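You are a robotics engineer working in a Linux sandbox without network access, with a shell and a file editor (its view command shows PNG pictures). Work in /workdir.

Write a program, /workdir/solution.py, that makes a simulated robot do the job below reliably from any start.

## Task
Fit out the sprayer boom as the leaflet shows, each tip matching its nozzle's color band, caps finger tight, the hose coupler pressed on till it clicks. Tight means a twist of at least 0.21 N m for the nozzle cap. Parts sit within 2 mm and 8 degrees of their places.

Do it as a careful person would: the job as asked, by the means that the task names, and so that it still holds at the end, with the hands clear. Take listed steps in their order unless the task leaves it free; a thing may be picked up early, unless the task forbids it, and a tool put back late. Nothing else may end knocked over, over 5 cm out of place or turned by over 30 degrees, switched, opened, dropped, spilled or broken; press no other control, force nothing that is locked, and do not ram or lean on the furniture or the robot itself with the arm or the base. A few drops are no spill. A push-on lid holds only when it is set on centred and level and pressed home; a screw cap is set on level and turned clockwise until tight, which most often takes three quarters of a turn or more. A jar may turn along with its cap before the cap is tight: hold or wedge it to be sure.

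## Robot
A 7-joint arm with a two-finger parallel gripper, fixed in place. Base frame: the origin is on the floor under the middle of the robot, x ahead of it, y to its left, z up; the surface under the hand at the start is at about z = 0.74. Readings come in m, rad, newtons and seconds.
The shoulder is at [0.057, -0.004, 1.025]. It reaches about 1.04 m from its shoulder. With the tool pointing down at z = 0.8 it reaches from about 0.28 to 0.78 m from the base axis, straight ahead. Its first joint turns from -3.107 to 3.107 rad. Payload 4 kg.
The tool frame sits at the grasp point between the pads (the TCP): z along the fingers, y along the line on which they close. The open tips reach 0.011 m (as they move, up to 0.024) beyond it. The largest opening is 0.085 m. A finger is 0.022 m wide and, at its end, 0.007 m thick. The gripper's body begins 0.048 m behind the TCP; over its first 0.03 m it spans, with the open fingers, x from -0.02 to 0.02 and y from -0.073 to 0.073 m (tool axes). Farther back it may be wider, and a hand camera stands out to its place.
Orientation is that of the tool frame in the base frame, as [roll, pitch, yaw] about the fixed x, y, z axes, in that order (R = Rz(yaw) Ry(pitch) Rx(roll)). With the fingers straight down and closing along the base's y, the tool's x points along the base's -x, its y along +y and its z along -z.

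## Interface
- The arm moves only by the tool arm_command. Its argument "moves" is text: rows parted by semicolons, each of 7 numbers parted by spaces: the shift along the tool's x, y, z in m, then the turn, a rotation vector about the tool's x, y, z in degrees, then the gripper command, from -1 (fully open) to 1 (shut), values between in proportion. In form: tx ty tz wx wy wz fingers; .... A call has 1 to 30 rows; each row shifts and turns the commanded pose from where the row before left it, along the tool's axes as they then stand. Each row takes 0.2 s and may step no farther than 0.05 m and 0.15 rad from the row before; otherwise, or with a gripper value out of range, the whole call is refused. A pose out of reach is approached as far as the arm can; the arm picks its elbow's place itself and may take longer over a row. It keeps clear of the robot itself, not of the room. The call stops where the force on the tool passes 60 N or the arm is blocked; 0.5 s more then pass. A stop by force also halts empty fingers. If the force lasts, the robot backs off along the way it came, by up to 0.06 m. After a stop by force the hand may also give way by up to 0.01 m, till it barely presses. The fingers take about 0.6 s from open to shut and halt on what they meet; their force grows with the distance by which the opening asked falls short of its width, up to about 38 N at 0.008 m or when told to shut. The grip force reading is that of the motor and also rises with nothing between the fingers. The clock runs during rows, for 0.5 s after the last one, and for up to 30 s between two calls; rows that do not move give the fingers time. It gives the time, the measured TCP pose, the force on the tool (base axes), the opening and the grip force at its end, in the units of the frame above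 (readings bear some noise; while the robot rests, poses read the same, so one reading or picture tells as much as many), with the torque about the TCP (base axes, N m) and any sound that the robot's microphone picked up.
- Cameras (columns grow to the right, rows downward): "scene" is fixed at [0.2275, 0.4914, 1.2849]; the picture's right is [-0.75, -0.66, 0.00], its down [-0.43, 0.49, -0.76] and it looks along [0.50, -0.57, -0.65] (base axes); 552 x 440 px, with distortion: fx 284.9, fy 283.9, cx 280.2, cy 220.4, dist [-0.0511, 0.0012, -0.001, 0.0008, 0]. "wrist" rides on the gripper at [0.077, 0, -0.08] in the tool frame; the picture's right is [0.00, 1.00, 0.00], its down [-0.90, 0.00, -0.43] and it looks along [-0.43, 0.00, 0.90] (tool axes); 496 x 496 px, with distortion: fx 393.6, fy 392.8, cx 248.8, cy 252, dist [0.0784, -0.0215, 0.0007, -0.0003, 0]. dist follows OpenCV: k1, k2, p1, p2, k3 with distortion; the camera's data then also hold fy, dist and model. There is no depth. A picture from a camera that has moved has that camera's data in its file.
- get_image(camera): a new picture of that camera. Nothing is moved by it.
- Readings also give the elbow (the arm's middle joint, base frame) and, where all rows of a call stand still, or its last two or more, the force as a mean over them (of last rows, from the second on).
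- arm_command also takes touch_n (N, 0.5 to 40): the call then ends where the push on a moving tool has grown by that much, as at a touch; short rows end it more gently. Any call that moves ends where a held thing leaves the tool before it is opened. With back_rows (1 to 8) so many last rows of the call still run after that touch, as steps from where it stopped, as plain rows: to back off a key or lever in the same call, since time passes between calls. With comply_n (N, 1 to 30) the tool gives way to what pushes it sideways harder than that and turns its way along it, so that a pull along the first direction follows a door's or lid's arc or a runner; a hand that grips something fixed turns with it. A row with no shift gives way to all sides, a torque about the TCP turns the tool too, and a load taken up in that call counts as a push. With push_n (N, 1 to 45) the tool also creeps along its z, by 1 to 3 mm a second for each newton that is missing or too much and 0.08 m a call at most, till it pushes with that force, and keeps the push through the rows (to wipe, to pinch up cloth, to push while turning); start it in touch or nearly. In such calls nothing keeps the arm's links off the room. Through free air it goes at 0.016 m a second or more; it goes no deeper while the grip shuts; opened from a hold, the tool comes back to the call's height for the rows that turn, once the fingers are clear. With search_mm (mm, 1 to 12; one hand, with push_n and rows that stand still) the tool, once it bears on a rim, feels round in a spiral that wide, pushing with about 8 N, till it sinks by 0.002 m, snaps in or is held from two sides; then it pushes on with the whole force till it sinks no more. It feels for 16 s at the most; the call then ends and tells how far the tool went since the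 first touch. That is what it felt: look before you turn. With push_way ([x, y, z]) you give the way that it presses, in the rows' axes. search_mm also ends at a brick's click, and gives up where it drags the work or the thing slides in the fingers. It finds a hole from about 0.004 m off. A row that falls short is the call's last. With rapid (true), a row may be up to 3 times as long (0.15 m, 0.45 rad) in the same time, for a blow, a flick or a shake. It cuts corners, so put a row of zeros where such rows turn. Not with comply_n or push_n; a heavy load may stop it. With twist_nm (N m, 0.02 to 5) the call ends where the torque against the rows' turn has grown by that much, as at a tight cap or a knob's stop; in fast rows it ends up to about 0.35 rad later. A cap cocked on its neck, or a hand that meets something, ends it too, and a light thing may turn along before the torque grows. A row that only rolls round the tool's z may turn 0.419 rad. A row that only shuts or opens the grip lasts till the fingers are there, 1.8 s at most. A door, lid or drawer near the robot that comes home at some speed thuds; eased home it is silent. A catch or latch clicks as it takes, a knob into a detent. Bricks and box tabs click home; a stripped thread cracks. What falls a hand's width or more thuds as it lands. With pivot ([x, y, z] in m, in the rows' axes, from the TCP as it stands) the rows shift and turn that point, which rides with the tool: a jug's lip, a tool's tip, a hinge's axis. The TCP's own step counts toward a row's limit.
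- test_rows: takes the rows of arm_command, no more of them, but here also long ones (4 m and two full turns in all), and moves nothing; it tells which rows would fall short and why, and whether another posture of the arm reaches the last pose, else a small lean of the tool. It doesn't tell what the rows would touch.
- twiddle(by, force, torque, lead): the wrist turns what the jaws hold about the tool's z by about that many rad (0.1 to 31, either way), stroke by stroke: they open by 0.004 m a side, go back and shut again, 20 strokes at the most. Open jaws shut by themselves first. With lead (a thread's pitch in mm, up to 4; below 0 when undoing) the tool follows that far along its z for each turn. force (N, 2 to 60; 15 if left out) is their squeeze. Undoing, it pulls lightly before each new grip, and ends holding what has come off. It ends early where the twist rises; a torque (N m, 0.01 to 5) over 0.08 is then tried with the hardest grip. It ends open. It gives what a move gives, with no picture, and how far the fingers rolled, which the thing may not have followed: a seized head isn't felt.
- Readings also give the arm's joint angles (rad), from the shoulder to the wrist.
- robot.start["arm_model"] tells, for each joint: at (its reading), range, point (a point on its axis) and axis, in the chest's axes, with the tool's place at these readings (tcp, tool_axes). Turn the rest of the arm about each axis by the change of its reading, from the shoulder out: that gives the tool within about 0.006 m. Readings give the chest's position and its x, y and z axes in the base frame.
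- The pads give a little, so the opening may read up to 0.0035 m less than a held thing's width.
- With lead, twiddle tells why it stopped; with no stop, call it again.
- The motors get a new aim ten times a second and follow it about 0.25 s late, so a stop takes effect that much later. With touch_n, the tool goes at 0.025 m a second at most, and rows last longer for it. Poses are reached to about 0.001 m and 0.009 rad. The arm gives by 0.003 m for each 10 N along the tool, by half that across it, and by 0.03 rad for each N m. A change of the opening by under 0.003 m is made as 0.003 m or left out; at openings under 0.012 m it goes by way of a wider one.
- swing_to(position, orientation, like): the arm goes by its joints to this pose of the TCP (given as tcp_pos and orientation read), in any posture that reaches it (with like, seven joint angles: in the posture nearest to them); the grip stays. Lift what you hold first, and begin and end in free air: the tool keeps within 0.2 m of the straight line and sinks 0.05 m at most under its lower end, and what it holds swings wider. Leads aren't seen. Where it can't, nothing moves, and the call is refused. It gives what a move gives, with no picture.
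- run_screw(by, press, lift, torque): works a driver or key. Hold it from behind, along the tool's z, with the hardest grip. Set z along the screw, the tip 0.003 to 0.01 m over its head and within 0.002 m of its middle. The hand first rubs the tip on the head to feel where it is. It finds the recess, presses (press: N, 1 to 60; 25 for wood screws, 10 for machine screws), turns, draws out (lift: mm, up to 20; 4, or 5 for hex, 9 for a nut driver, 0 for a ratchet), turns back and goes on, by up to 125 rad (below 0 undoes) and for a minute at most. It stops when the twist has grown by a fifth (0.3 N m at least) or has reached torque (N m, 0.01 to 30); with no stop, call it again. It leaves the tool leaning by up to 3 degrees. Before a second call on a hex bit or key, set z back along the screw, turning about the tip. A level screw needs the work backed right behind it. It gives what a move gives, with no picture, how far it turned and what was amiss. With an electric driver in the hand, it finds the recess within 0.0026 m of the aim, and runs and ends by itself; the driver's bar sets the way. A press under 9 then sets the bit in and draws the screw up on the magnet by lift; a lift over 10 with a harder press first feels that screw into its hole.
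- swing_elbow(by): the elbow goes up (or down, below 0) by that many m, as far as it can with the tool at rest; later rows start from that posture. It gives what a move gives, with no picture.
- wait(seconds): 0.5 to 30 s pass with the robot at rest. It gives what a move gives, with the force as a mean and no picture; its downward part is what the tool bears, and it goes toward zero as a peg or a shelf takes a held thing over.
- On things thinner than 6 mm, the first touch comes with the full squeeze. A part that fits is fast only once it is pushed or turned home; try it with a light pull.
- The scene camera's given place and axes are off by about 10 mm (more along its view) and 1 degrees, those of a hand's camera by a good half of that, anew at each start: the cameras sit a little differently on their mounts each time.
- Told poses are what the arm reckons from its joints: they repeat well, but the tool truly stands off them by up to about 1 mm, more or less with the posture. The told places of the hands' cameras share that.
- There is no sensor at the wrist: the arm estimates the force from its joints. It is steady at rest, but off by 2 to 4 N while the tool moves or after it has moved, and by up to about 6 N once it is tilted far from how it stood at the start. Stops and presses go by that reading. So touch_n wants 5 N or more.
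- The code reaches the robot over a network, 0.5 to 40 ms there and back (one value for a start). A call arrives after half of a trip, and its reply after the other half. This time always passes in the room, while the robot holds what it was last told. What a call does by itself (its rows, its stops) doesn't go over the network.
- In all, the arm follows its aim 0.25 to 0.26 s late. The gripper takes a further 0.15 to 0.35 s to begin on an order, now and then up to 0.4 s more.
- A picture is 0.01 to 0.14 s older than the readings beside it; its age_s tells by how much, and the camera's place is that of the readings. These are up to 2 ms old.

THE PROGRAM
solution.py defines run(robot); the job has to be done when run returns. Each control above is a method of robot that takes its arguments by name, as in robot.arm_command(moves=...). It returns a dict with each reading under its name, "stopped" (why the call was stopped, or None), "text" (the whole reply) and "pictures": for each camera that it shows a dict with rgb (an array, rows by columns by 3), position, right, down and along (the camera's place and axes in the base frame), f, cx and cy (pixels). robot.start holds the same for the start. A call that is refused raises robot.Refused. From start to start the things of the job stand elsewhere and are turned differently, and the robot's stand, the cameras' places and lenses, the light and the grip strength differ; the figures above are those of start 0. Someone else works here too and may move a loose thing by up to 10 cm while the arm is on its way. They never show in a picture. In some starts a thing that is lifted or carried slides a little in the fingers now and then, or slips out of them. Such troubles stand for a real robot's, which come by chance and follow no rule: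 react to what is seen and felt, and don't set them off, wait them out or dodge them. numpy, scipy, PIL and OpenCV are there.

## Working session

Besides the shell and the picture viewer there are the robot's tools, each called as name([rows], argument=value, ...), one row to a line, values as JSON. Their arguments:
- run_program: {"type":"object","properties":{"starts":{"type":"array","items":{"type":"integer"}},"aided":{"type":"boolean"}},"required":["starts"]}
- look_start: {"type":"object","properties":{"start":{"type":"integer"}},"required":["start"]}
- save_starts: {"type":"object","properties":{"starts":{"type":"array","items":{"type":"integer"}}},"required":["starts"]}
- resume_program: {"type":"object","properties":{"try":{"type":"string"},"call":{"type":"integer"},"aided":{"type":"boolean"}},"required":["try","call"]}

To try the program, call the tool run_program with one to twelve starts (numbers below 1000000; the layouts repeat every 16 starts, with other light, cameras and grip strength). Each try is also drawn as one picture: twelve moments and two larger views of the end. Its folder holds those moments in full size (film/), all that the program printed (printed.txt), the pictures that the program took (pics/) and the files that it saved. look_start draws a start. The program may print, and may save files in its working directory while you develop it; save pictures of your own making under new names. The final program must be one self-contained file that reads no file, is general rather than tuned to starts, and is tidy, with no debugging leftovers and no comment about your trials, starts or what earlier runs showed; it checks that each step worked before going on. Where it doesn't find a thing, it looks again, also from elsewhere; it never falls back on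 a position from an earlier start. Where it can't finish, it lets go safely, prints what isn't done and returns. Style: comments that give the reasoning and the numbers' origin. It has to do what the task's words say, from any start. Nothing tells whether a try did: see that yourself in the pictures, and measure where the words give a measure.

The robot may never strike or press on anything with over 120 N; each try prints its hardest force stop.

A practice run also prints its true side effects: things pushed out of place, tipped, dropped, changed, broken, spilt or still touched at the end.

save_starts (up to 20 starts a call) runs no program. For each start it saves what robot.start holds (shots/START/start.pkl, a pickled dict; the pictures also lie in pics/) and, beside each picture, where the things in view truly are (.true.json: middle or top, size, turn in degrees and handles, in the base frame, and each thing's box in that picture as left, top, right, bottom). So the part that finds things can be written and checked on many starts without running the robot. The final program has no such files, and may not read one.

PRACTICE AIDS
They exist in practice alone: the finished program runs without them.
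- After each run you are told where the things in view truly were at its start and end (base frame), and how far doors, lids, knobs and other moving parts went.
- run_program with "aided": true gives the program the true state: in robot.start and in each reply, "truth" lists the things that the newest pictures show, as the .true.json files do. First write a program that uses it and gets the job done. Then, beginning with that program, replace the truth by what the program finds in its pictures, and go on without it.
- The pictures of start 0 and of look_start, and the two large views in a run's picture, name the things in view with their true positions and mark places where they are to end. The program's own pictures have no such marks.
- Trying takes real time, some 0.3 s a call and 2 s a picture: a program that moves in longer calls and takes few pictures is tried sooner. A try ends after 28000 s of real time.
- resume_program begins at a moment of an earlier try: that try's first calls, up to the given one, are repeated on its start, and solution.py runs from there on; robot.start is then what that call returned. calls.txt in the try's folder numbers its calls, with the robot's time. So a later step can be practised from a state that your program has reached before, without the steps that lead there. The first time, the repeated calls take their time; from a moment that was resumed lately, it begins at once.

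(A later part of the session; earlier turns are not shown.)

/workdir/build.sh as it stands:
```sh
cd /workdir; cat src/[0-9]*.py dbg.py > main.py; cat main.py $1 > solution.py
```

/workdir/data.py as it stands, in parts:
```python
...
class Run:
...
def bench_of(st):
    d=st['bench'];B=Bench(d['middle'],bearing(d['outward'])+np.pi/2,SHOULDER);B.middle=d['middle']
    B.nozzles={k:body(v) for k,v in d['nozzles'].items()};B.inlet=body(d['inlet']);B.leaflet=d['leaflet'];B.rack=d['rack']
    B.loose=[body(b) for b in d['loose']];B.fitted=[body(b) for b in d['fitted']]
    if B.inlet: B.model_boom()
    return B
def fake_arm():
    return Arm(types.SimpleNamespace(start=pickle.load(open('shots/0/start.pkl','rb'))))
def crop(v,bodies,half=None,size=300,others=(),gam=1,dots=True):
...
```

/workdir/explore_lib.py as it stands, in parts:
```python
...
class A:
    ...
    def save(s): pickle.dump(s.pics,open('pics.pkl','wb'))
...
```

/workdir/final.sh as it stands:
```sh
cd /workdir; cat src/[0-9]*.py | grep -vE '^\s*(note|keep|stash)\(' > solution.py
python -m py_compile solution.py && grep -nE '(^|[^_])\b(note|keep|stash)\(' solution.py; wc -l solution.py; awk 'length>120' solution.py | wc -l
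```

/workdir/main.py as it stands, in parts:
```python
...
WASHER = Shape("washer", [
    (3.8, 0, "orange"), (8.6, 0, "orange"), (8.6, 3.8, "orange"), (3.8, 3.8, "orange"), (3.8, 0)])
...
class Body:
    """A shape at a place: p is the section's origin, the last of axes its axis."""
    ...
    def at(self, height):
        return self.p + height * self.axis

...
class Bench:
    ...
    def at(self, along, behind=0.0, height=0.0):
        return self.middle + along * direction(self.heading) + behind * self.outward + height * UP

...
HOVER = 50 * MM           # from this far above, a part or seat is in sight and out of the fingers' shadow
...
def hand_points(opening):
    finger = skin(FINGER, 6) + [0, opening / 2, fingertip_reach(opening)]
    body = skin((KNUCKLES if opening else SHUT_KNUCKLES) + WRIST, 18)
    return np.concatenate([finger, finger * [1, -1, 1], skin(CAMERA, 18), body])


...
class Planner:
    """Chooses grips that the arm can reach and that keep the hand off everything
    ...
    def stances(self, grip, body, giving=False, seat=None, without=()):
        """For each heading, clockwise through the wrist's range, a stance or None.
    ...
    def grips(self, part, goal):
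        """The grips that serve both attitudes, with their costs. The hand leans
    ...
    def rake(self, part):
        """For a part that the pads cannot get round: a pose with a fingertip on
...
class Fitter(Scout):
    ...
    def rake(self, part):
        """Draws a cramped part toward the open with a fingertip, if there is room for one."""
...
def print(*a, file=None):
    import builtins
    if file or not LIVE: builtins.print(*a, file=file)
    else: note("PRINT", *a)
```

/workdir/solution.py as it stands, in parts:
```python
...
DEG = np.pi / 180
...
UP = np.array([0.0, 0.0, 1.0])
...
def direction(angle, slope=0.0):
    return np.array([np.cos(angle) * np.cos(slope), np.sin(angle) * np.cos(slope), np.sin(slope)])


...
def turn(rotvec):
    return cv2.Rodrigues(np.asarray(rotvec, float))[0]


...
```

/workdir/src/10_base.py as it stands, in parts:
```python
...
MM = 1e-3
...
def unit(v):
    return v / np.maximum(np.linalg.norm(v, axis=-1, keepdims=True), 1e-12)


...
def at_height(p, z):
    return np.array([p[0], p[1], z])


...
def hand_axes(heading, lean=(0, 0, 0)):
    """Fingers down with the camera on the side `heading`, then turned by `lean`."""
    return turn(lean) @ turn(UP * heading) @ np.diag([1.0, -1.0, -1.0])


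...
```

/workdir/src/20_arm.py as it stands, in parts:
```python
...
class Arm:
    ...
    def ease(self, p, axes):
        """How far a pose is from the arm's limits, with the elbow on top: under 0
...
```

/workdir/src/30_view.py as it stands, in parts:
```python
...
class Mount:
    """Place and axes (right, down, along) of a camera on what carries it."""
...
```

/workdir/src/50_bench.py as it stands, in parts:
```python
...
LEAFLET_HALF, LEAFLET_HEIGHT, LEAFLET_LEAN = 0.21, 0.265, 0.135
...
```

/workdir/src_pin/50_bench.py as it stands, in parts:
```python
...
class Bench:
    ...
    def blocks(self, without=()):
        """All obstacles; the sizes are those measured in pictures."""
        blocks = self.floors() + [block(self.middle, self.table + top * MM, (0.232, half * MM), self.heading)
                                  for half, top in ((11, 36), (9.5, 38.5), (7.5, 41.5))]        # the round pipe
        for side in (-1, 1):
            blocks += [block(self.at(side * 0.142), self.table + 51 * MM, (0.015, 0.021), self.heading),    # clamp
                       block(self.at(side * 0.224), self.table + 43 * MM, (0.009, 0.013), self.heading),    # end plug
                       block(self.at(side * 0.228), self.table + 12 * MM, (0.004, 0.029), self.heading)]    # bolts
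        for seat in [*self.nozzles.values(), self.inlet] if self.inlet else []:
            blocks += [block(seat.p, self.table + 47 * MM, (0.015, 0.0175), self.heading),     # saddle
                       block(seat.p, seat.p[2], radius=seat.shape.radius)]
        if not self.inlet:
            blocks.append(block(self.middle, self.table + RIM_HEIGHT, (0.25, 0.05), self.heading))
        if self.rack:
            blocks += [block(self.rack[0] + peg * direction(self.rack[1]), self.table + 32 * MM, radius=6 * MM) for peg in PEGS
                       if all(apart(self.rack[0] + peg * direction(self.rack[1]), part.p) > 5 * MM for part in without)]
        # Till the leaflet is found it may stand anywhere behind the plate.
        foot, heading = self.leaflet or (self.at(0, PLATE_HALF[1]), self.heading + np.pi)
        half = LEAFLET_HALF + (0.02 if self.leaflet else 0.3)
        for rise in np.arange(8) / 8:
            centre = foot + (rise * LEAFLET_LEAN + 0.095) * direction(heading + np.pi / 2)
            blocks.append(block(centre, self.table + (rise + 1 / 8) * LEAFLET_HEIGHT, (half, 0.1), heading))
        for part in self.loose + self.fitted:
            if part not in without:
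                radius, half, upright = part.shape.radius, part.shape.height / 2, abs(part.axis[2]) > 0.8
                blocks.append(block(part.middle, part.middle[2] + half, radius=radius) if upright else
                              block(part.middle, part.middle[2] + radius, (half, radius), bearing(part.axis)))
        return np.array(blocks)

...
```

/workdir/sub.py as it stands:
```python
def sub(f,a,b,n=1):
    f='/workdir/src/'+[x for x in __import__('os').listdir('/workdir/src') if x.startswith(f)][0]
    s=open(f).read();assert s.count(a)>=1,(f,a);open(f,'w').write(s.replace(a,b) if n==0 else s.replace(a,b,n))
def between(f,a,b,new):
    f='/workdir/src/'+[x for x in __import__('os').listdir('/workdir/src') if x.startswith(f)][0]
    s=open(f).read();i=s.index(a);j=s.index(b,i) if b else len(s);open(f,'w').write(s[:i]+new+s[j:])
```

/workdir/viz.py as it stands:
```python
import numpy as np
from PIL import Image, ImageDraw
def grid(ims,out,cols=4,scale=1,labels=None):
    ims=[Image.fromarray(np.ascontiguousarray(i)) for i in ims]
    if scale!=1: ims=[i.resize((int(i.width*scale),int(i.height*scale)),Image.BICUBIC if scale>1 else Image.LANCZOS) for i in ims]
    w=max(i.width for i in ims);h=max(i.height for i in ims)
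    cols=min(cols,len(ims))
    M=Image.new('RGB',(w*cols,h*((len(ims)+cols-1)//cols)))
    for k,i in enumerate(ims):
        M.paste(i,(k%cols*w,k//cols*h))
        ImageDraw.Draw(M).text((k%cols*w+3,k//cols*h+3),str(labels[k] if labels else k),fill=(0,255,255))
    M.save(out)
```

```bash
cd /workdir && cat data.py; sh build.sh >/dev/null; cp fallback_092.py solution.py; cat > t65.py <<'E'
from data import *
s=[s for s in Run('080_start816').stash if s['tag']=='seated'][4];B=bench_of(s)
p=np.array([.658,.042,B.table]);print(B.middle,B.heading/DEG,B.leaflet[0],B.leaflet[1]/DEG)
print('in leaflet frame',(p-B.leaflet[0])@turn(UP*B.leaflet[1]),'in boom frame',(p-B.middle)@direction(B.heading),(p-B.middle)@B.outward)
print([ (k,((n.p-B.middle)@direction(B.heading)).round(3)) for k,n in B.nozzles.items()],(B.inlet.p-B.middle)@direction(B.heading))
E
python t65.py; cat shots/0/pics/000_scene.true.json 2>/dev/null | head -c 2500; ls shots | head -40
```

```text
import pickle,glob,os,json,time,sys,types
from main import *
import main
from viz import grid
from PIL import Image
np.set_printoptions(suppress=True,precision=2,linewidth=200)
SH={'nozzle strainer':STRAINER,'sealing washer':WASHER,'nozzle cap':CAP,'hose coupler':COUPLER,**{f'{c} spray tip':TIPS[c] for c in COLOURS}}
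NAME={s.name:s for s in [*SH.values(),*NOZZLES.values(),INLET]}
def body(b): return b and Body(NAME[b[0]],b[1],b[2])
SHOULDER=np.array([.057,-.004,1.025])
class Run:
    def __init__(s,name):
        s.dir='runs/'+name;s.kept,s.stash=pickle.load(open(s.dir+'/kept.pkl','rb'))
        s.files=sorted(glob.glob(s.dir+'/pics/*_wrist.png'),key=lambda f:int(os.path.basename(f).split('_')[0]));s.files=s.files[len(s.files)-len(s.kept):] if len(s.files)>len(s.kept) else s.files
        m=(s.stash or s.kept)[-1]['mount'];s.mount=Mount(*m[:2]);s.mount.gains=m[2]
    def view(s,i,mount=None):
        k=s.kept[i];return View(dict(k['cam'],rgb=np.array(Image.open(s.files[i]).convert('RGB'))),mount or s.mount,k['p'],k['axes'],k['opening'])
    def truth(s,idx): return list({(t['name'],tuple(np.round(t['centre'],2))):t for i in idx for t in s.kept[i]['truth'] or []}.values())
def bench_of(st):
    d=st['bench'];B=Bench(d['middle'],bearing(d['outward'])+np.pi/2,SHOULDER);B.middle=d['middle']
    B.nozzles={k:body(v) for k,v in d['nozzles'].items()};B.inlet=body(d['inlet']);B.leaflet=d['leaflet'];B.rack=d['rack']
    B.loose=[body(b) for b in d['loose']];B.fitted=[body(b) for b in d['fitted']]
    if B.inlet: B.model_boom()
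    return B
def fake_arm():
    return Arm(types.SimpleNamespace(start=pickle.load(open('shots/0/start.pkl','rb'))))
def crop(v,bodies,half=None,size=300,others=(),gam=1,dots=True):
    b=bodies[0];c3=b.at(b.shape.section[:,1].min()/2+b.shape.section[:,1].max()/2);c=v.project(c3[None])[0]
    half=(half or 30*MM)*v.focal[0]/np.linalg.norm(c3-v.eye);k=size/2/half
    g=np.stack(np.meshgrid(np.arange(size),np.arange(size)),-1)/k+c-half
    im=np.ascontiguousarray((255*(np.clip(v.sample(g,how=cv2.INTER_CUBIC),0,255)/255)**gam).astype(np.uint8))
    for b,col in zip(bodies if dots else [],[(0,255,255),(255,0,255),(0,255,0),(255,255,0)]):
        P,T,pa=b.outline(v.eye,others);P=b.p+P@b.axes.T
        for u in (v.project(P[v.sees(P)])-c+half)*k: cv2.circle(im,tuple(int(round(x)) for x in u),1 if size>250 else 0,col,-1)
    return im
from builtins import print
[0.59 0.1  0.74] 90.06902164720667 [0.67 0.01 0.74] 276.0690216472066
in leaflet frame [-0.03 -0.01  0.  ] in boom frame -0.058570757901579444 0.06866352506587421
[('blue', np.float64(-0.19)), ('yellow', np.float64(-0.0)), ('red', np.float64(0.19))] -0.09498972084414695
{"time_s": 0.0, "things": [{"name": "nozzle strainer", "centre": [0.416, 0.317, 0.756], "size": [0.017, 0.017, 0.032], "yaw": -97.0, "tilt": 0, "foot_top_z": [0.74, 0.772], "box": [255, 335, 264, 349]}, {"name": "sealing washer", "centre": [0.514, 0.279, 0.769], "size": [0.018, 0.018, 0.004], "yaw": -94.0, "tilt": 0, "foot_top_z": [0.767, 0.771], "box": [233, 294, 242, 302]}, {"name": "red spray tip", "centre": [0.446, 0.166, 0.748], "size": [0.018, 0.018, 0.016], "yaw": 163.0, "tilt": 0, "foot_top_z": [0.74, 0.756], "box": [292, 283, 300, 292]}, {"name": "nozzle strainer", "centre": [0.505, 0.018, 0.756], "size": [0.017, 0.017, 0.032], "yaw": -42.0, "tilt":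 0, "foot_top_z": [0.74, 0.772], "box": [309, 231, 316, 244]}, {"name": "sealing washer", "centre": [0.511, 0.24, 0.769], "size": [0.018, 0.018, 0.004], "yaw": -94.0, "tilt": 0, "foot_top_z": [0.767, 0.771], "box": [248, 283, 256, 290]}, {"name": "yellow spray tip", "centre": [0.466, 0.094, 0.748], "size": [0.018, 0.018, 0.016], "yaw": -65.0, "tilt": 0, "foot_top_z": [0.74, 0.756], "box": [304, 261, 311, 269]}, {"name": "nozzle strainer", "centre": [0.5, 0.455, 0.756], "size": [0.017, 0.017, 0.032], "yaw": -38.0, "tilt": 0, "foot_top_z": [0.74, 0.772], "box": [166, 361, 178, 376]}, {"name": "sealing washer", "centre": [0.509, 0.2, 0.769], "size": [0.018, 0.018, 0.004], "yaw": -94.0, "tilt": 0, "foot_top_z": [0.767, 0.771], "box": [261, 273, 269, 280]}, {"name": "blue spray tip", "centre": [0.518, 0.076, 0.748], "size": [0.018, 0.018, 0.016], "yaw": 118.0, "tilt": 0, "foot_top_z": [0.74, 0.756], "box": [292, 247, 298, 255]}, {"name": "nozzle cap", "centre": [0.423, -0.03, 0.748], "size": [0.033, 0.033, 0.016], "yaw": -149.0, "tilt": 0, "foot_top_z": [0.74, 0.756], "box": [342, 238, 355, 252]}, {"name": "nozzle cap", "centre": [0.336, 0.036, 0.748], "size": [0.033, 0.033, 0.016], "yaw": 30.0, "tilt": 0, "foot_top_z": [0.74, 0.756], "box": [358, 270, 375, 285]}, {"name": "nozzle cap", "centre": [0.364, -0.036, 0.748], "size": [0.033, 0.033, 0.016], "yaw": -162.0, "tilt": 0, "foot_top_z": [0.74, 0.756], "box": [362, 247, 377, 261]}, {"name": "hose coupler", "centre": [0.402, 0.051, 0.755], "size": [0.031, 0.031, 0.05], "yaw": -171.0, "tilt": 90, "foot_top_z": [0.74, 0.771], "box": [327, 255, 350, 271]}, {"name": "leaflet", "centre": [0.768, 0.02, 0.873], "size": [0.42, 0.193, 0.265], "yaw": -82.0, "tilt": 0, "foot_top_z": [0.74, 1.005], "box": [151, 96, 302, 259]}, {"name":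 "nozzle rack", "centre": [0.515, 0
1
10
11
12
13
14
15
16
17
18
19
2
20
21
22
23
24
25
26
27
28
29
3
30
31
32
33
34
35
4
5
6
7
8
9
```

View /workdir/runs/092_start1040/film.png

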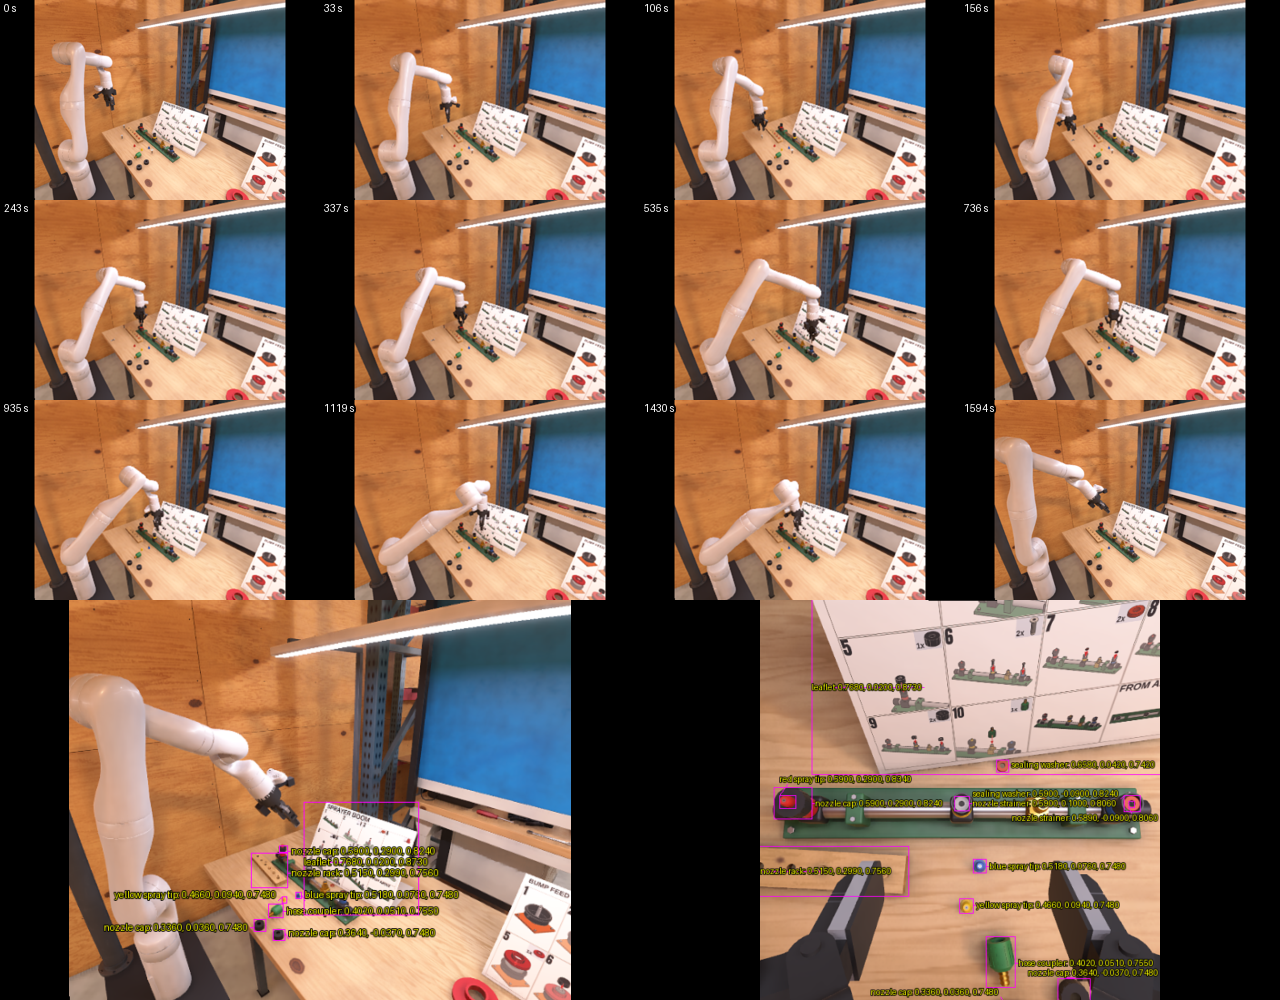

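```bash
cd /workdir && cat > t66.py <<'E'
from data import *
from multiprocessing import Pool
rng=np.random.default_rng(1);C=[]
for n in sorted(x for x in os.listdir('runs') if x.startswith('080')):
    s=[s for s in Run(n).stash if s['tag']=='seated'][4];B=bench_of(s);k=0
    if n.endswith('816'): C.append((s,np.array([.658,.042,B.table])))
    while k<5:
        p=B.at(rng.uniform(-.27,.27),rng.uniform(.044,.16));l=(p-B.leaflet[0])@turn(UP*B.leaflet[1])
        if abs(l[0])<.21 and l[1]>-.009: p=p-direction(B.leaflet[1]+np.pi/2)*(l[1]+rng.uniform(.009,.025))
        if (p-B.middle)@B.outward>.044: C.append((s,p));k+=1
def hooks(leans,dh):
    def f(self, spot):
        for lean, heading, side in itertools.product(leans, range(0, 360, dh), range(15, 360, 30)):
            axes = hand_axes(heading * DEG, lean * DEG * direction((heading + side) * DEG))
            corner = axes @ hand_points(0)[(hand_points(0) @ axes[2]).argmin()]
            if np.linalg.norm(corner) < 30 * MM and self.arm.ease(spot - corner + HOVER * UP, axes) > 0:
                yield abs(lean - 35) / 30 + abs(side % 90 - 45) / 60, axes, corner
    return f
def one(v):
    steps,leans,dh=v;main.LEAFLET_STEPS=steps;Planner.hooks=hooks(leans,dh);o=[]
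    for s,p in C:
        B=bench_of(s);w=Body(WASHER,p);B.loose.append(w);P=Planner(fake_arm(),B,Mount(*s['mount'][:2]));r=''
        for k in range(8):
            if any(any(P.stances(g,w)) for _,g in sorted(P.grips(w,w),key=lambda e:e[0])): r=str(k);break
            st=P.rake(w)
            if not st: r='X' if k==0 else 'x';break
            d=st[2];tip=st[0]+st[1]@hand_points(0)[(hand_points(0)@st[1][2]).argmin()]
            w.p=at_height(tip+d+unit(d)*np.clip((w.p-tip)@unit(d),-1,.0086),w.p[2])
        o.append(r or 'L')
    o=''.join(o);print(v,o,{c:o.count(c) for c in sorted(set(o))},flush=True)
if __name__=='__main__':
    with Pool(2) as p: p.map(one,[(32,(20,35,50),20),(32,(10,20,35,50),20)],1)
E
time OMP_NUM_THREADS=1 timeout 570 python t66.py
```

```text
(32, (20, 35, 50), 20) XX0xXXX00X00010200XX0100000101100000XX00X01001000001000XX0000 {'0': 38, '1': 8, '2': 1, 'X': 13, 'x': 1}
(32, (10, 20, 35, 50), 20) XX0LXXX00X00010200XX0100000101100000XL00L01001000001000XX0000 {'0': 38, '1': 8, '2': 1, 'L': 3, 'X': 11}
real	8m33.630s
user	12m35.381s
sys	0m0.261s
```

```bash
cd /workdir && cp src_old6/20_arm.py src/20_arm.py && cp src_old6/50_bench.py src/50_bench.py && python - <<'E'
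from sub import *
sub('50','''        for rise in np.arange(8) / 8:
''','''        # The leaning page is a stair of 8 mm steps that begins 5 mm before its foot.
        for rise in np.arange(32) / 32:
''')
sub('50','(rise + 1 / 8) * LEAFLET_HEIGHT','(rise + 1 / 32) * LEAFLET_HEIGHT')
E
sh build.sh; sh final.sh; diff solution.py fallback_092.py; cp solution.py cand_094.py; for r in 074 075 076 077 078 079 080; do sh tr.sh $r 2>/dev/null; done | cut -c1-220
```

```text
1933 solution.py
0
938,939c938
<         # The leaning page is a stair of 8 mm steps that begins 5 mm before its foot.
<         for rise in np.arange(32) / 32:
---
>         for rise in np.arange(8) / 8:
941c940
<             blocks.append(block(centre, self.table + (rise + 1 / 32) * LEAFLET_HEIGHT, (half, 0.1), heading))
---
>             blocks.append(block(centre, self.table + (rise + 1 / 8) * LEAFLET_HEIGHT, (half, 0.1), heading))
753: DONE 
754: DONE 
755: DONE 
756: DONE 
757: !strainer moved DONE 
758: DONE 
759: !washer noseat DONE 
760: 2x!strainer noseat DONE 
761: !strainer pads DONE 
762: DONE 
763: DONE 
764: DONE 
765: DONE 
766: DONE 
767: DONE 
768: DONE 
769: DONE 
770: DONE 
771: DONE 
772: !strainer slid !strainer pads DONE 
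773: DONE 
774: DONE 
775: DONE 
776: DONE 
777: !washer did not come up DONE 
778: DONE 
779: DONE 
781: DONE 
782: !strainer moved DONE 
783: DONE 
786: !strainer moved DONE 
787: DONE 
788: !strainer slid DONE 
789: !dropped DONE 
790: DONE 
791: DONE 
792: DONE 
793: !dropped DONE 
794: DONE 
796: DONE 
797: !strainer did not come up !strainer moved DONE 
798: !washer noseat DONE 
799: DONE 
800: DONE 
801: 
803: 
811: 
813: 
815: 
816: DONE 
817: DONE 
818: DONE 
819: DONE 
820: DONE 
821: !dropped DONE 
822: !nudged !washer notin 9x!washer NOGRIP PRINT Giving up, since the washer NOGRIP.  
823: !strainer pads !nudged !washer notin DONE 
824: !strainer did not come up DONE 
825: DONE 
826: !cap moved DONE 
827: !coupler moved DONE 
```

run_program(starts=[1048,1049,1050,1051,1052,1053,1054,1055,1056,1057,1058,1059], aided=false)

```text
start 1048: the program ran to its end; ended at 1224 s after 530 calls; force stops 0; side effects: none; picture: runs/094_start1048/film.png
truly, at the start (base frame, m): nozzle strainer middle [0.598, 0.331, 0.756], turned 125.0 degrees; sealing washer middle [0.52, 0.4, 0.769], turned -90.0 degrees; red spray tip middle [0.435, -0.009, 0.748], turned -44.0 degrees; nozzle strainer middle [0.434, 0.406, 0.756], turned -22.0 degrees; sealing washer middle [0.52, 0.36, 0.769], turned -90.0 degrees; yellow spray tip middle [0.461, 0.207, 0.748], turned 108.0 degrees; nozzle strainer middle [0.61, 0.252, 0.764], turned -30.0 degrees; sealing washer middle [0.52, 0.32, 0.769], turned -90.0 degrees; blue spray tip middle [0.578, 0.451, 0.748], turned 173.0 degrees; nozzle cap middle [0.547, -0.002, 0.748], turned -1.0 degrees; nozzle cap middle [0.457, 0.278, 0.748], turned -133.0 degrees; nozzle cap middle [0.502, -0.08, 0.748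], turned -128.0 degrees; hose coupler middle [0.544, 0.104, 0.755], turned -131.0 degrees; nozzle rack middle [0.52, 0.42, 0.756], turned -90.0 degrees
truly, at the end (base frame, m): red spray tip middle [0.639, 0.44, 0.834], turned -18.0 degrees; yellow spray tip middle [0.64, 0.251, 0.834], turned 94.0 degrees; blue spray tip middle [0.64, 0.06, 0.834], turned 1.0 degrees; nozzle cap middle [0.64, 0.25, 0.824], turned -19.0 degrees; nozzle cap middle [0.64, 0.44, 0.824], turned 157.0 degrees; nozzle cap middle [0.64, 0.06, 0.824], turned -167.0 degrees; hose coupler middle [0.64, 0.155, 0.821], turned 109.0 degrees; nozzle rack middle [0.52, 0.42, 0.756], turned -90.0 degrees; leaflet middle [0.863, 0.255, 0.873], turned -83.0 degrees
Trying again, since a move ended early (stopped in row 9: the held thing left the tool; the commanded pose is now the measured one).
Trying again, since a move ended early (stopped in row 8: the held thing left the tool; the commanded pose is now the measured one).
The boom is fitted out.

start 1049: the program ran to its end; ended at 1194 s after 526 calls; force stops 0; side effects: none; picture: runs/094_start1049/film.png
truly, at the start (base frame, m): nozzle strainer middle [0.523, 0.491, 0.756], turned 141.0 degrees; sealing washer middle [0.464, 0.361, 0.769], turned -89.0 degrees; red spray tip middle [0.362, 0.079, 0.748], turned -131.0 degrees; nozzle strainer middle [0.489, 0.137, 0.756], turned -76.0 degrees; sealing washer middle [0.465, 0.321, 0.769], turned -89.0 degrees; yellow spray tip middle [0.525, 0.353, 0.748], turned 170.0 degrees; nozzle strainer middle [0.388, 0.451, 0.756], turned 52.0 degrees; sealing washer middle [0.465, 0.281, 0.769], turned -89.0 degrees; blue spray tip middle [0.659, 0.232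, 0.748], turned -44.0 degrees; nozzle cap middle [0.448, 0.089, 0.748], turned -68.0 degrees; nozzle cap middle [0.458, 0.001, 0.748], turned -31.0 degrees; nozzle cap middle [0.379, 0.002, 0.748], turned 90.0 degrees; hose coupler middle [0.356, 0.317, 0.755], turned -95.0 degrees; nozzle rack middle [0.464, 0.381, 0.756], turned -89.0 degrees
truly, at the end (base frame, m): red spray tip middle [0.59, 0.39, 0.834], turned -120.0 degrees; yellow spray tip middle [0.59, 0.2, 0.834], turned 23.0 degrees; blue spray tip middle [0.591, 0.01, 0.834], turned -100.0 degrees; nozzle cap middle [0.59, 0.39, 0.824], turned -95.0 degrees; nozzle cap middle [0.59, 0.2, 0.824], turned -31.0 degrees; nozzle cap middle [0.59, 0.01, 0.824], turned 42.0 degrees; hose coupler middle [0.59, 0.105, 0.821], turned -35.0 degrees; nozzle rack middle [0.464, 0.381, 0.756], turned -89.0 degrees; leaflet middle [0.827, 0.112, 0.873], turned -97.0 degrees
The boom is fitted out.

start 1050: the program ran to its end; ended at 1221 s after 535 calls; force stops 0; side effects: none; picture: runs/094_start1050/film.png
truly, at the start (base frame, m): nozzle strainer middle [0.671, 0.412, 0.756], turned 72.0 degrees; sealing washer middle [0.476, 0.251, 0.769], turned -85.0 degrees; red spray tip middle [0.356, -0.052, 0.748], turned 98.0 degrees; nozzle strainer middle [0.352, 0.254, 0.756], turned -26.0 degrees; sealing washer middle [0.479, 0.211, 0.769], turned -85.0 degrees; yellow spray tip middle [0.487, 0.076, 0.748], turned 158.0 degrees; nozzle strainer middle [0.373, 0.194, 0.756], turned 74.0 degrees; sealing washer middle [0.483, 0.172, 0.769], turned -85.0 degrees; blue spray tip middle [0.534, 0.339, 0.748], turned 167.0 degrees; nozzle cap middle [0.36, 0.06, 0.748], turned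 -177.0 degrees; nozzle cap middle [0.613, -0.147, 0.748], turned -142.0 degrees; nozzle cap middle [0.436, -0.164, 0.748], turned 144.0 degrees; hose coupler middle [0.488, -0.025, 0.755], turned 36.0 degrees; nozzle rack middle [0.474, 0.271, 0.756], turned -85.0 degrees; leaflet middle [0.809, 0.271, 0.873], turned -92.0 degrees
truly, at the end (base frame, m): red spray tip middle [0.59, 0.34, 0.834], turned 133.0 degrees; yellow spray tip middle [0.59, 0.151, 0.834], turned 153.0 degrees; blue spray tip middle [0.59, -0.04, 0.834], turned -17.0 degrees; nozzle cap middle [0.59, 0.34, 0.824], turned 152.0 degrees; nozzle cap middle [0.59, 0.15, 0.824], turned -163.0 degrees; nozzle cap middle [0.59, -0.04, 0.824], turned 104.0 degrees; hose coupler middle [0.59, 0.055, 0.821], turned 116.0 degrees; nozzle rack middle [0.474, 0.271, 0.756], turned -85.0 degrees; leaflet middle [0.809, 0.271, 0.873], turned -92.0 degrees
The boom is fitted out.

start 1051: the program ran to its end; ended at 1569 s after 669 calls; force stops 0; side effects: none; picture: runs/094_start1051/film.png
truly, at the start (base frame, m): nozzle strainer middle [0.659, 0.45, 0.756], turned -179.0 degrees; sealing washer middle [0.631, 0.367, 0.769], turned -87.0 degrees; red spray tip middle [0.689, 0.294, 0.748], turned 14.0 degrees; nozzle strainer middle [0.5, 0.398, 0.756], turned -43.0 degrees; sealing washer middle [0.633, 0.327, 0.769], turned -87.0 degrees; yellow spray tip middle [0.554, -0.004, 0.748], turned 151.0 degrees; nozzle strainer middle [0.654, 0.139, 0.756], turned -46.0 degrees; sealing washer middle [0.635, 0.287, 0.769], turned -87.0 degrees; blue spray tip middle [0.535, 0.062, 0.748], turned 131.0 degrees; nozzle cap middle [0.671, -0.053, 0.748], turned -167.0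 degrees; nozzle cap middle [0.527, 0.307, 0.748], turned 45.0 degrees; nozzle cap middle [0.511, 0.127, 0.748], turned 122.0 degrees; hose coupler middle [0.637, 0.196, 0.755], turned -95.0 degrees; nozzle rack middle [0.63, 0.387, 0.756], turned -87.0 degrees
truly, at the end (base frame, m): red spray tip middle [0.74, 0.39, 0.834], turned 31.0 degrees; yellow spray tip middle [0.74, 0.2, 0.834], turned 156.0 degrees; blue spray tip middle [0.74, 0.01, 0.834], turned 120.0 degrees; nozzle cap middle [0.74, 0.2, 0.824], turned 108.0 degrees; nozzle cap middle [0.74, 0.01, 0.824], turned -74.0 degrees; nozzle cap middle [0.74, 0.39, 0.824], turned 23.0 degrees; hose coupler middle [0.74, 0.105, 0.821], turned -126.0 degrees; nozzle rack middle [0.63, 0.387, 0.756], turned -87.0 degrees; leaflet middle [0.958, 0.203, 0.873], turned -107.0 degrees
Trying again, since the strainer is not where it was seen.
Trying again, since the strainer is not between the pads.
The boom is fitted out.

start 1052: the program ran to its end; ended at 1190 s after 508 calls; force stops 0; side effects: none; picture: runs/094_start1052/film.png
truly, at the start (base frame, m): nozzle strainer middle [0.387, -0.39, 0.756], turned 154.0 degrees; sealing washer middle [0.323, -0.473, 0.769], turned 179.0 degrees; red spray tip middle [0.232, -0.413, 0.748], turned -160.0 degrees; nozzle strainer middle [0.267, -0.571, 0.764], turned 163.0 degrees; sealing washer middle [0.283, -0.472, 0.769], turned 179.0 degrees; yellow spray tip middle [-0.045, -0.459, 0.748], turned 39.0 degrees; nozzle strainer middle [0.271, -0.534, 0.756], turned -75.0 degrees; sealing washer middle [0.243, -0.472, 0.769], turned 179.0 degrees; blue spray tip middle [0.314, -0.342, 0.748], turned -26.0 degrees; nozzle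 cap middle [0.319, -0.538, 0.748], turned 175.0 degrees; nozzle cap middle [0.157, -0.498, 0.748], turned 80.0 degrees; nozzle cap middle [0.218, -0.362, 0.748], turned 141.0 degrees; hose coupler middle [0.08, -0.433, 0.755], turned 18.0 degrees; nozzle rack middle [0.343, -0.474, 0.756], turned 179.0 degrees; leaflet middle [0.098, -0.78, 0.873], turned 170.0 degrees
truly, at the end (base frame, m): red spray tip middle [0.39, -0.59, 0.834], turned -168.0 degrees; yellow spray tip middle [0.2, -0.59, 0.834], turned 60.0 degrees; blue spray tip middle [0.01, -0.59, 0.834], turned -79.0 degrees; nozzle cap middle [0.2, -0.59, 0.824], turned 124.0 degrees; nozzle cap middle [0.01, -0.59, 0.824], turned 26.0 degrees; nozzle cap middle [0.39, -0.59, 0.824], turned 72.0 degrees; hose coupler middle [0.105, -0.59, 0.821], turned 145.0 degrees; nozzle rack middle [0.343, -0.474, 0.756], turned 179.0 degrees; leaflet middle [0.098, -0.78, 0.873], turned 170.0 degrees
The boom is fitted out.

start 1053: the program ran to its end; ended at 1117 s after 490 calls; force stops 0; side effects: none; picture: runs/094_start1053/film.png
truly, at the start (base frame, m): nozzle strainer middle [0.446, 0.415, 0.756], turned 168.0 degrees; sealing washer middle [0.57, 0.25, 0.769], turned -90.0 degrees; red spray tip middle [0.576, 0.116, 0.748], turned -145.0 degrees; nozzle strainer middle [0.768, 0.157, 0.756], turned -27.0 degrees; sealing washer middle [0.57, 0.21, 0.769], turned -90.0 degrees; yellow spray tip middle [0.465, 0.191, 0.748], turned -83.0 degrees; nozzle strainer middle [0.666, 0.421, 0.756], turned -131.0 degrees; sealing washer middle [0.57, 0.17, 0.769], turned -90.0 degrees; blue spray tip middle [0.594, 0.024, 0.748], turned 32.0 degrees; nozzle cap middle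 [0.634, 0.214, 0.748], turned -163.0 degrees; nozzle cap middle [0.605, -0.03, 0.748], turned -164.0 degrees; nozzle cap middle [0.533, -0.035, 0.748], turned -172.0 degrees; hose coupler middle [0.624, -0.173, 0.755], turned -94.0 degrees
truly, at the end (base frame, m): red spray tip middle [0.69, 0.29, 0.834], turned 153.0 degrees; yellow spray tip middle [0.69, 0.1, 0.834], turned -113.0 degrees; blue spray tip middle [0.69, -0.09, 0.834], turned 11.0 degrees; nozzle cap middle [0.69, 0.1, 0.824], turned 131.0 degrees; nozzle cap middle [0.69, -0.09, 0.824], turned 121.0 degrees; nozzle cap middle [0.69, 0.29, 0.824], turned 145.0 degrees; hose coupler middle [0.69, 0.005, 0.821], turned 125.0 degrees; nozzle rack middle [0.57, 0.27, 0.756], turned -90.0 degrees; leaflet middle [0.91, 0.113, 0.873], turned -89.0 degrees
The boom is fitted out.

start 1054: the program ran to its end; ended at 1243 s after 571 calls; force stops 0; side effects: none; picture: runs/094_start1054/film.png
truly, at the start (base frame, m): nozzle strainer middle [0.457, 0.31, 0.756], turned -115.0 degrees; sealing washer middle [0.571, 0.247, 0.769], turned -85.0 degrees; nozzle strainer middle [0.635, 0.237, 0.756], turned -36.0 degrees; sealing washer middle [0.574, 0.207, 0.769], turned -85.0 degrees; yellow spray tip middle [0.466, 0.252, 0.748], turned 69.0 degrees; nozzle strainer middle [0.62, -0.049, 0.756], turned -172.0 degrees; sealing washer middle [0.578, 0.167, 0.769], turned -85.0 degrees; blue spray tip middle [0.572, 0.034, 0.748], turned -27.0 degrees; nozzle cap middle [0.477, -0.112, 0.748], turned 103.0 degrees; nozzle cap middle [0.506, 0.021, 0.748], turned 1.0 degrees; nozzle cap middle [0.542, -0.048, 0.748], turned 103.0 degrees; hose coupler middle [0.477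, -0.048, 0.755], turned 9.0 degrees; nozzle rack middle [0.569, 0.267, 0.756], turned -85.0 degrees
truly, at the end (base frame, m): red spray tip middle [0.69, 0.29, 0.834], turned 99.0 degrees; yellow spray tip middle [0.69, 0.1, 0.834], turned 37.0 degrees; blue spray tip middle [0.69, -0.09, 0.834], turned -47.0 degrees; nozzle cap middle [0.69, 0.1, 0.824], turned 76.0 degrees; nozzle cap middle [0.69, -0.09, 0.824], turned -94.0 degrees; nozzle cap middle [0.69, 0.29, 0.824], turned 53.0 degrees; hose coupler middle [0.69, 0.005, 0.821], turned -105.0 degrees; nozzle rack middle [0.569, 0.267, 0.756], turned -85.0 degrees; leaflet middle [0.907, 0.154, 0.873], turned -90.0 degrees
The boom is fitted out.

start 1055: the program ran to its end; ended at 1363 s after 602 calls; force stops 0; side effects: none; picture: runs/094_start1055/film.png
truly, at the start (base frame, m): nozzle strainer middle [0.604, -0.024, 0.756], turned 31.0 degrees; sealing washer middle [0.554, 0.325, 0.769], turned -93.0 degrees; red spray tip middle [0.49, -0.098, 0.748], turned 53.0 degrees; nozzle strainer middle [0.451, 0.367, 0.756], turned 53.0 degrees; sealing washer middle [0.552, 0.285, 0.769], turned -93.0 degrees; yellow spray tip middle [0.566, 0.069, 0.748], turned -85.0 degrees; nozzle strainer middle [0.561, 0.184, 0.756], turned 69.0 degrees; sealing washer middle [0.549, 0.245, 0.769], turned -93.0 degrees; blue spray tip middle [0.604, 0.029, 0.748], turned -42.0 degrees; nozzle cap middle [0.598, 0.12, 0.748], turned -66.0 degrees; nozzle cap middle [0.468, 0.258, 0.748], turned -16.0 degrees; nozzle cap middle [0.489, 0.047, 0.748], turned -125.0 degrees; hose coupler middle [0.621, -0.147, 0.755], turned -23.0 degrees; nozzle rack middle [0.555, 0.345, 0.756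], turned -93.0 degrees
truly, at the end (base frame, m): red spray tip middle [0.69, 0.341, 0.834], turned 80.0 degrees; yellow spray tip middle [0.69, 0.15, 0.834], turned -97.0 degrees; blue spray tip middle [0.69, -0.04, 0.834], turned -35.0 degrees; nozzle cap middle [0.69, 0.15, 0.824], turned -127.0 degrees; nozzle cap middle [0.69, 0.34, 0.824], turned -113.0 degrees; nozzle cap middle [0.69, -0.04, 0.824], turned 157.0 degrees; hose coupler middle [0.69, 0.055, 0.821], turned 134.0 degrees; leaflet middle [0.887, 0.149, 0.873], turned -90.0 degrees; nozzle rack middle [0.555, 0.345, 0.756], turned -93.0 degrees
Trying again, since the cap has slid in the fingers.
The boom is fitted out.

start 1056: the program ran to its end; ended at 1314 s after 585 calls; force stops 0; side effects: none; picture: runs/094_start1056/film.png
truly, at the start (base frame, m): nozzle strainer middle [0.416, 0.317, 0.756], turned -97.0 degrees; sealing washer middle [0.514, 0.279, 0.769], turned -94.0 degrees; red spray tip middle [0.446, 0.166, 0.748], turned 163.0 degrees; nozzle strainer middle [0.505, 0.018, 0.756], turned -42.0 degrees; sealing washer middle [0.511, 0.24, 0.769], turned -94.0 degrees; yellow spray tip middle [0.466, 0.094, 0.748], turned -65.0 degrees; nozzle strainer middle [0.5, 0.455, 0.756], turned -38.0 degrees; sealing washer middle [0.509, 0.2, 0.769], turned -94.0 degrees; blue spray tip middle [0.518, 0.076, 0.748], turned 118.0 degrees; nozzle cap middle [0.423, -0.03, 0.748], turned -149.0 degrees; nozzle cap middle [0.336, 0.036, 0.748], turned 30.0 degrees; nozzle cap middle [0.364, -0.036, 0.748], turned -162.0 degrees; hose coupler middle [0.402, 0.051, 0.755], turned -171.0 degrees; nozzle rack middle [0.515, 0.299, 0.756], turned -94.0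 degrees
truly, at the end (base frame, m): red spray tip middle [0.59, 0.291, 0.834], turned 156.0 degrees; yellow spray tip middle [0.59, 0.1, 0.834], turned -100.0 degrees; blue spray tip middle [0.59, -0.09, 0.834], turned 28.0 degrees; nozzle cap middle [0.59, -0.09, 0.824], turned 129.0 degrees; nozzle cap middle [0.59, 0.1, 0.824], turned -3.0 degrees; nozzle cap middle [0.59, 0.29, 0.824], turned 164.0 degrees; hose coupler middle [0.59, 0.005, 0.821], turned 135.0 degrees; leaflet middle [0.768, 0.02, 0.873], turned -82.0 degrees; nozzle rack middle [0.515, 0.299, 0.756], turned -94.0 degrees
Trying again, since the strainer is not between the pads.
The boom is fitted out.

start 1057: the program ran to its end; ended at 1579 s after 686 calls; force stops 0; side effects: none; picture: runs/094_start1057/film.png
truly, at the start (base frame, m): nozzle strainer middle [0.333, -0.627, 0.756], turned 90.0 degrees; sealing washer middle [0.402, -0.554, 0.769], turned 178.0 degrees; red spray tip middle [0.267, -0.527, 0.748], turned 99.0 degrees; nozzle strainer middle [0.224, -0.672, 0.764], turned -135.0 degrees; sealing washer middle [0.362, -0.552, 0.769], turned 178.0 degrees; yellow spray tip middle [0.206, -0.547, 0.748], turned 26.0 degrees; nozzle strainer middle [0.495, -0.494, 0.756], turned 14.0 degrees; sealing washer middle [0.322, -0.55, 0.769], turned 178.0 degrees; blue spray tip middle [0.007, -0.63, 0.748], turned -103.0 degrees; nozzle cap middle [0.4, -0.48, 0.748], turned 161.0 degrees; nozzle cap middle [0.01, -0.566, 0.748], turned -151.0 degrees; nozzle cap middle [0.148, -0.5, 0.748], turned -55.0 degrees; hose coupler middle [0.239, -0.611, 0.755], turned 27.0 degrees; bump knob middle [-0.32, -0.51, 0.751], turned 180.0 degrees
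truly, at the end (base frame, m): red spray tip middle [0.44, -0.69, 0.834], turned -135.0 degrees; yellow spray tip middle [0.25, -0.69, 0.834], turned 17.0 degrees; blue spray tip middle [0.06, -0.69, 0.834], turned -96.0 degrees; nozzle cap middle [0.06, -0.69, 0.824], turned 60.0 degrees; nozzle cap middle [0.25, -0.69, 0.824], turned 144.0 degrees; nozzle cap middle [0.44, -0.69, 0.824], turned -131.0 degrees; hose coupler middle [0.155, -0.69, 0.821], turned 38.0 degrees; nozzle rack middle [0.424, -0.553, 0.756], turned 177.0 degrees; leaflet middle [0.333, -0.897, 0.873], turned 177.0 degrees
Trying again, since the washer is not on its seat.
Trying again, since a move ended early (stopped in row 10: the held thing left the tool; the commanded pose is now the measured one).
Trying again, since the washer did not go onto its seat.
Trying again, since the red tip is not where it was seen.
The boom is fitted out.

start 1058: the program ran to its end; ended at 1463 s after 629 calls; force stops 0; side effects: none; picture: runs/094_start1058/film.png
truly, at the start (base frame, m): nozzle strainer middle [0.478, 0.26, 0.756], turned -36.0 degrees; sealing washer middle [0.611, 0.322, 0.769], turned -107.0 degrees; red spray tip middle [0.52, -0.082, 0.748], turned -172.0 degrees; nozzle strainer middle [0.557, 0.162, 0.756], turned -33.0 degrees; sealing washer middle [0.599, 0.284, 0.769], turned -107.0 degrees; yellow spray tip middle [0.61, -0.038, 0.748], turned -82.0 degrees; nozzle strainer middle [0.493, 0.329, 0.756], turned -11.0 degrees; sealing washer middle [0.587, 0.246, 0.769], turned -107.0 degrees; blue spray tip middle [0.553, -0.133, 0.748], turned -134.0 degrees; nozzle cap middle [0.488, -0.181, 0.748], turned -136.0 degrees; nozzle cap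 middle [0.484, 0.114, 0.748], turned 13.0 degrees; nozzle cap middle [0.693, -0.207, 0.748], turned 24.0 degrees; hose coupler middle [0.641, 0.108, 0.755], turned 66.0 degrees; nozzle rack middle [0.617, 0.341, 0.756], turned -107.0 degrees
truly, at the end (base frame, m): red spray tip middle [0.69, 0.29, 0.834], turned -152.0 degrees; yellow spray tip middle [0.69, 0.1, 0.834], turned -88.0 degrees; blue spray tip middle [0.69, -0.09, 0.834], turned -130.0 degrees; nozzle cap middle [0.69, -0.09, 0.824], turned -173.0 degrees; nozzle cap middle [0.69, 0.29, 0.824], turned -64.0 degrees; nozzle cap middle [0.69, 0.1, 0.824], turned -12.0 degrees; hose coupler middle [0.69, 0.005, 0.821], turned -77.0 degrees; leaflet middle [0.915, 0.055, 0.873], turned -92.0 degrees; nozzle rack middle [0.617, 0.341, 0.756], turned -108.0 degrees
Trying again, since the washer is not on its seat.
Trying again, since the coupler is not where it was seen.
The boom is fitted out.

start 1059: the program ran to its end; ended at 1548 s after 704 calls; force stops 0; side effects: none; picture: runs/094_start1059/film.png
truly, at the start (base frame, m): nozzle strainer middle [0.719, 0.443, 0.756], turned 19.0 degrees; sealing washer middle [0.646, 0.338, 0.769], turned -96.0 degrees; red spray tip middle [0.634, 0.133, 0.748], turned -163.0 degrees; nozzle strainer middle [0.626, 0.199, 0.756], turned 107.0 degrees; sealing washer middle [0.642, 0.299, 0.769], turned -96.0 degrees; yellow spray tip middle [0.517, 0.254, 0.748], turned 151.0 degrees; nozzle strainer middle [0.543, 0.419, 0.756], turned 114.0 degrees; blue spray tip middle [0.537, 0.012, 0.748], turned -98.0 degrees; nozzle cap middle [0.581, 0.066, 0.748], turned 178.0 degrees; nozzle cap middle [0.554, -0.097,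 0.748], turned -163.0 degrees; nozzle cap middle [0.579, 0.13, 0.748], turned -128.0 degrees; hose coupler middle [0.65, -0.163, 0.755], turned 173.0 degrees; bump knob middle [0.56, -0.42, 0.751], turned -90.0 degrees; wound spool middle [0.65, -0.5, 0.765], turned -90.0 degrees
truly, at the end (base frame, m): red spray tip middle [0.74, 0.34, 0.834], turned -156.0 degrees; yellow spray tip middle [0.74, 0.15, 0.834], turned 127.0 degrees; blue spray tip middle [0.741, -0.04, 0.834], turned -115.0 degrees; nozzle cap middle [0.74, 0.15, 0.824], turned 101.0 degrees; nozzle cap middle [0.74, 0.34, 0.824], turned 137.0 degrees; nozzle cap middle [0.74, -0.04, 0.824], turned 120.0 degrees; hose coupler middle [0.74, 0.055, 0.821], turned 132.0 degrees; nozzle rack middle [0.648, 0.358, 0.756], turned -96.0 degrees; leaflet middle [0.965, 0.158, 0.873], turned -82.0 degrees
Trying again, since the washer is not on its seat.
The boom is fitted out.
```

View /workdir/runs/094_start1057/film.png

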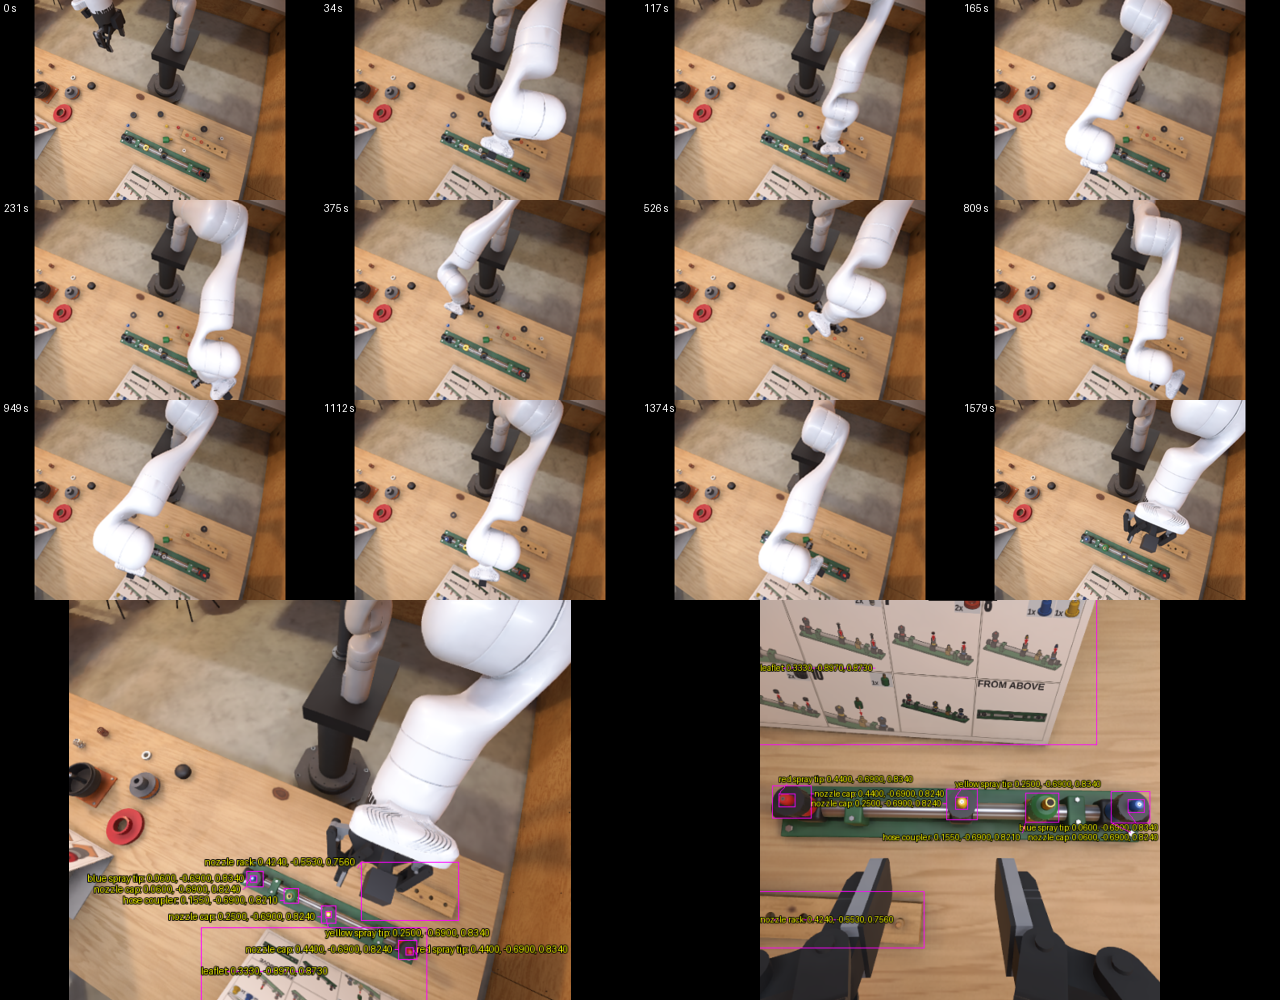

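```bash
cd /workdir; cmp solution.py cand_094.py && cmp solution.py runs/094_start1059/solution.py && echo "solution.py is the one that ran"; cp solution.py fallback_094.py; ls runs/094_start1057 runs/094_start1057/film 2>/dev/null; grep -n twist runs/094_start1057/calls.txt | tail -4 | cut -c1-260; tail -12 runs/094_start1057/calls.txt | cut -c1-200; grep -nE 'open\(|pickle|truth|import os|note\(|stash\(|keep\(' solution.py
```

```text
solution.py is the one that ran
runs/094_start1057:
calls.txt
film
film.png
pics
printed.txt
solution.py

runs/094_start1057/film:
00_0s.png
01_34s.png
02_117s.png
03_165s.png
04_231s.png
05_375s.png
06_526s.png
07_809s.png
08_949s.png
09_1112s.png
10_1374s.png
11_1579s.png
675 1561.2 s arm_command
676 1562.1 s arm_command
677 1563.0 s arm_command
678 1563.9 s arm_command
679 1564.8 s arm_command
680 1565.7 s arm_command
681 1567.5 s arm_command
682 1569.2 s arm_command
683 1570.9 s arm_command
684 1577.4 s arm_command
685 1578.5 s arm_command
686 1578.5 s get_image
132:        self._note(robot.start)
135:    def _note(self, reading):
205:            self._note(self.robot.arm_command(moves="; ".join(row[0] for row in batch), **options))
266:        self._note(self.robot.swing_to(
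```

```bash
cd /workdir && python - <<'E'
import glob,os
from PIL import Image, ImageDraw
out=Image.new('RGB',(3*496,4*250))
for k,n in enumerate(range(1048,1060)):
    f=sorted(glob.glob(f'runs/094_start{n}/pics/*_wrist.png'),key=lambda f:int(os.path.basename(f).split('_')[0]))[-1]
    im=Image.open(f).convert('RGB').crop((0,150,496,400));ImageDraw.Draw(im).text((4,4),str(n),fill=(0,0,255))
    out.paste(im,(k%3*496,k//3*250))
out.save('v/ends094.png')
E
```

```text
(no output)
```

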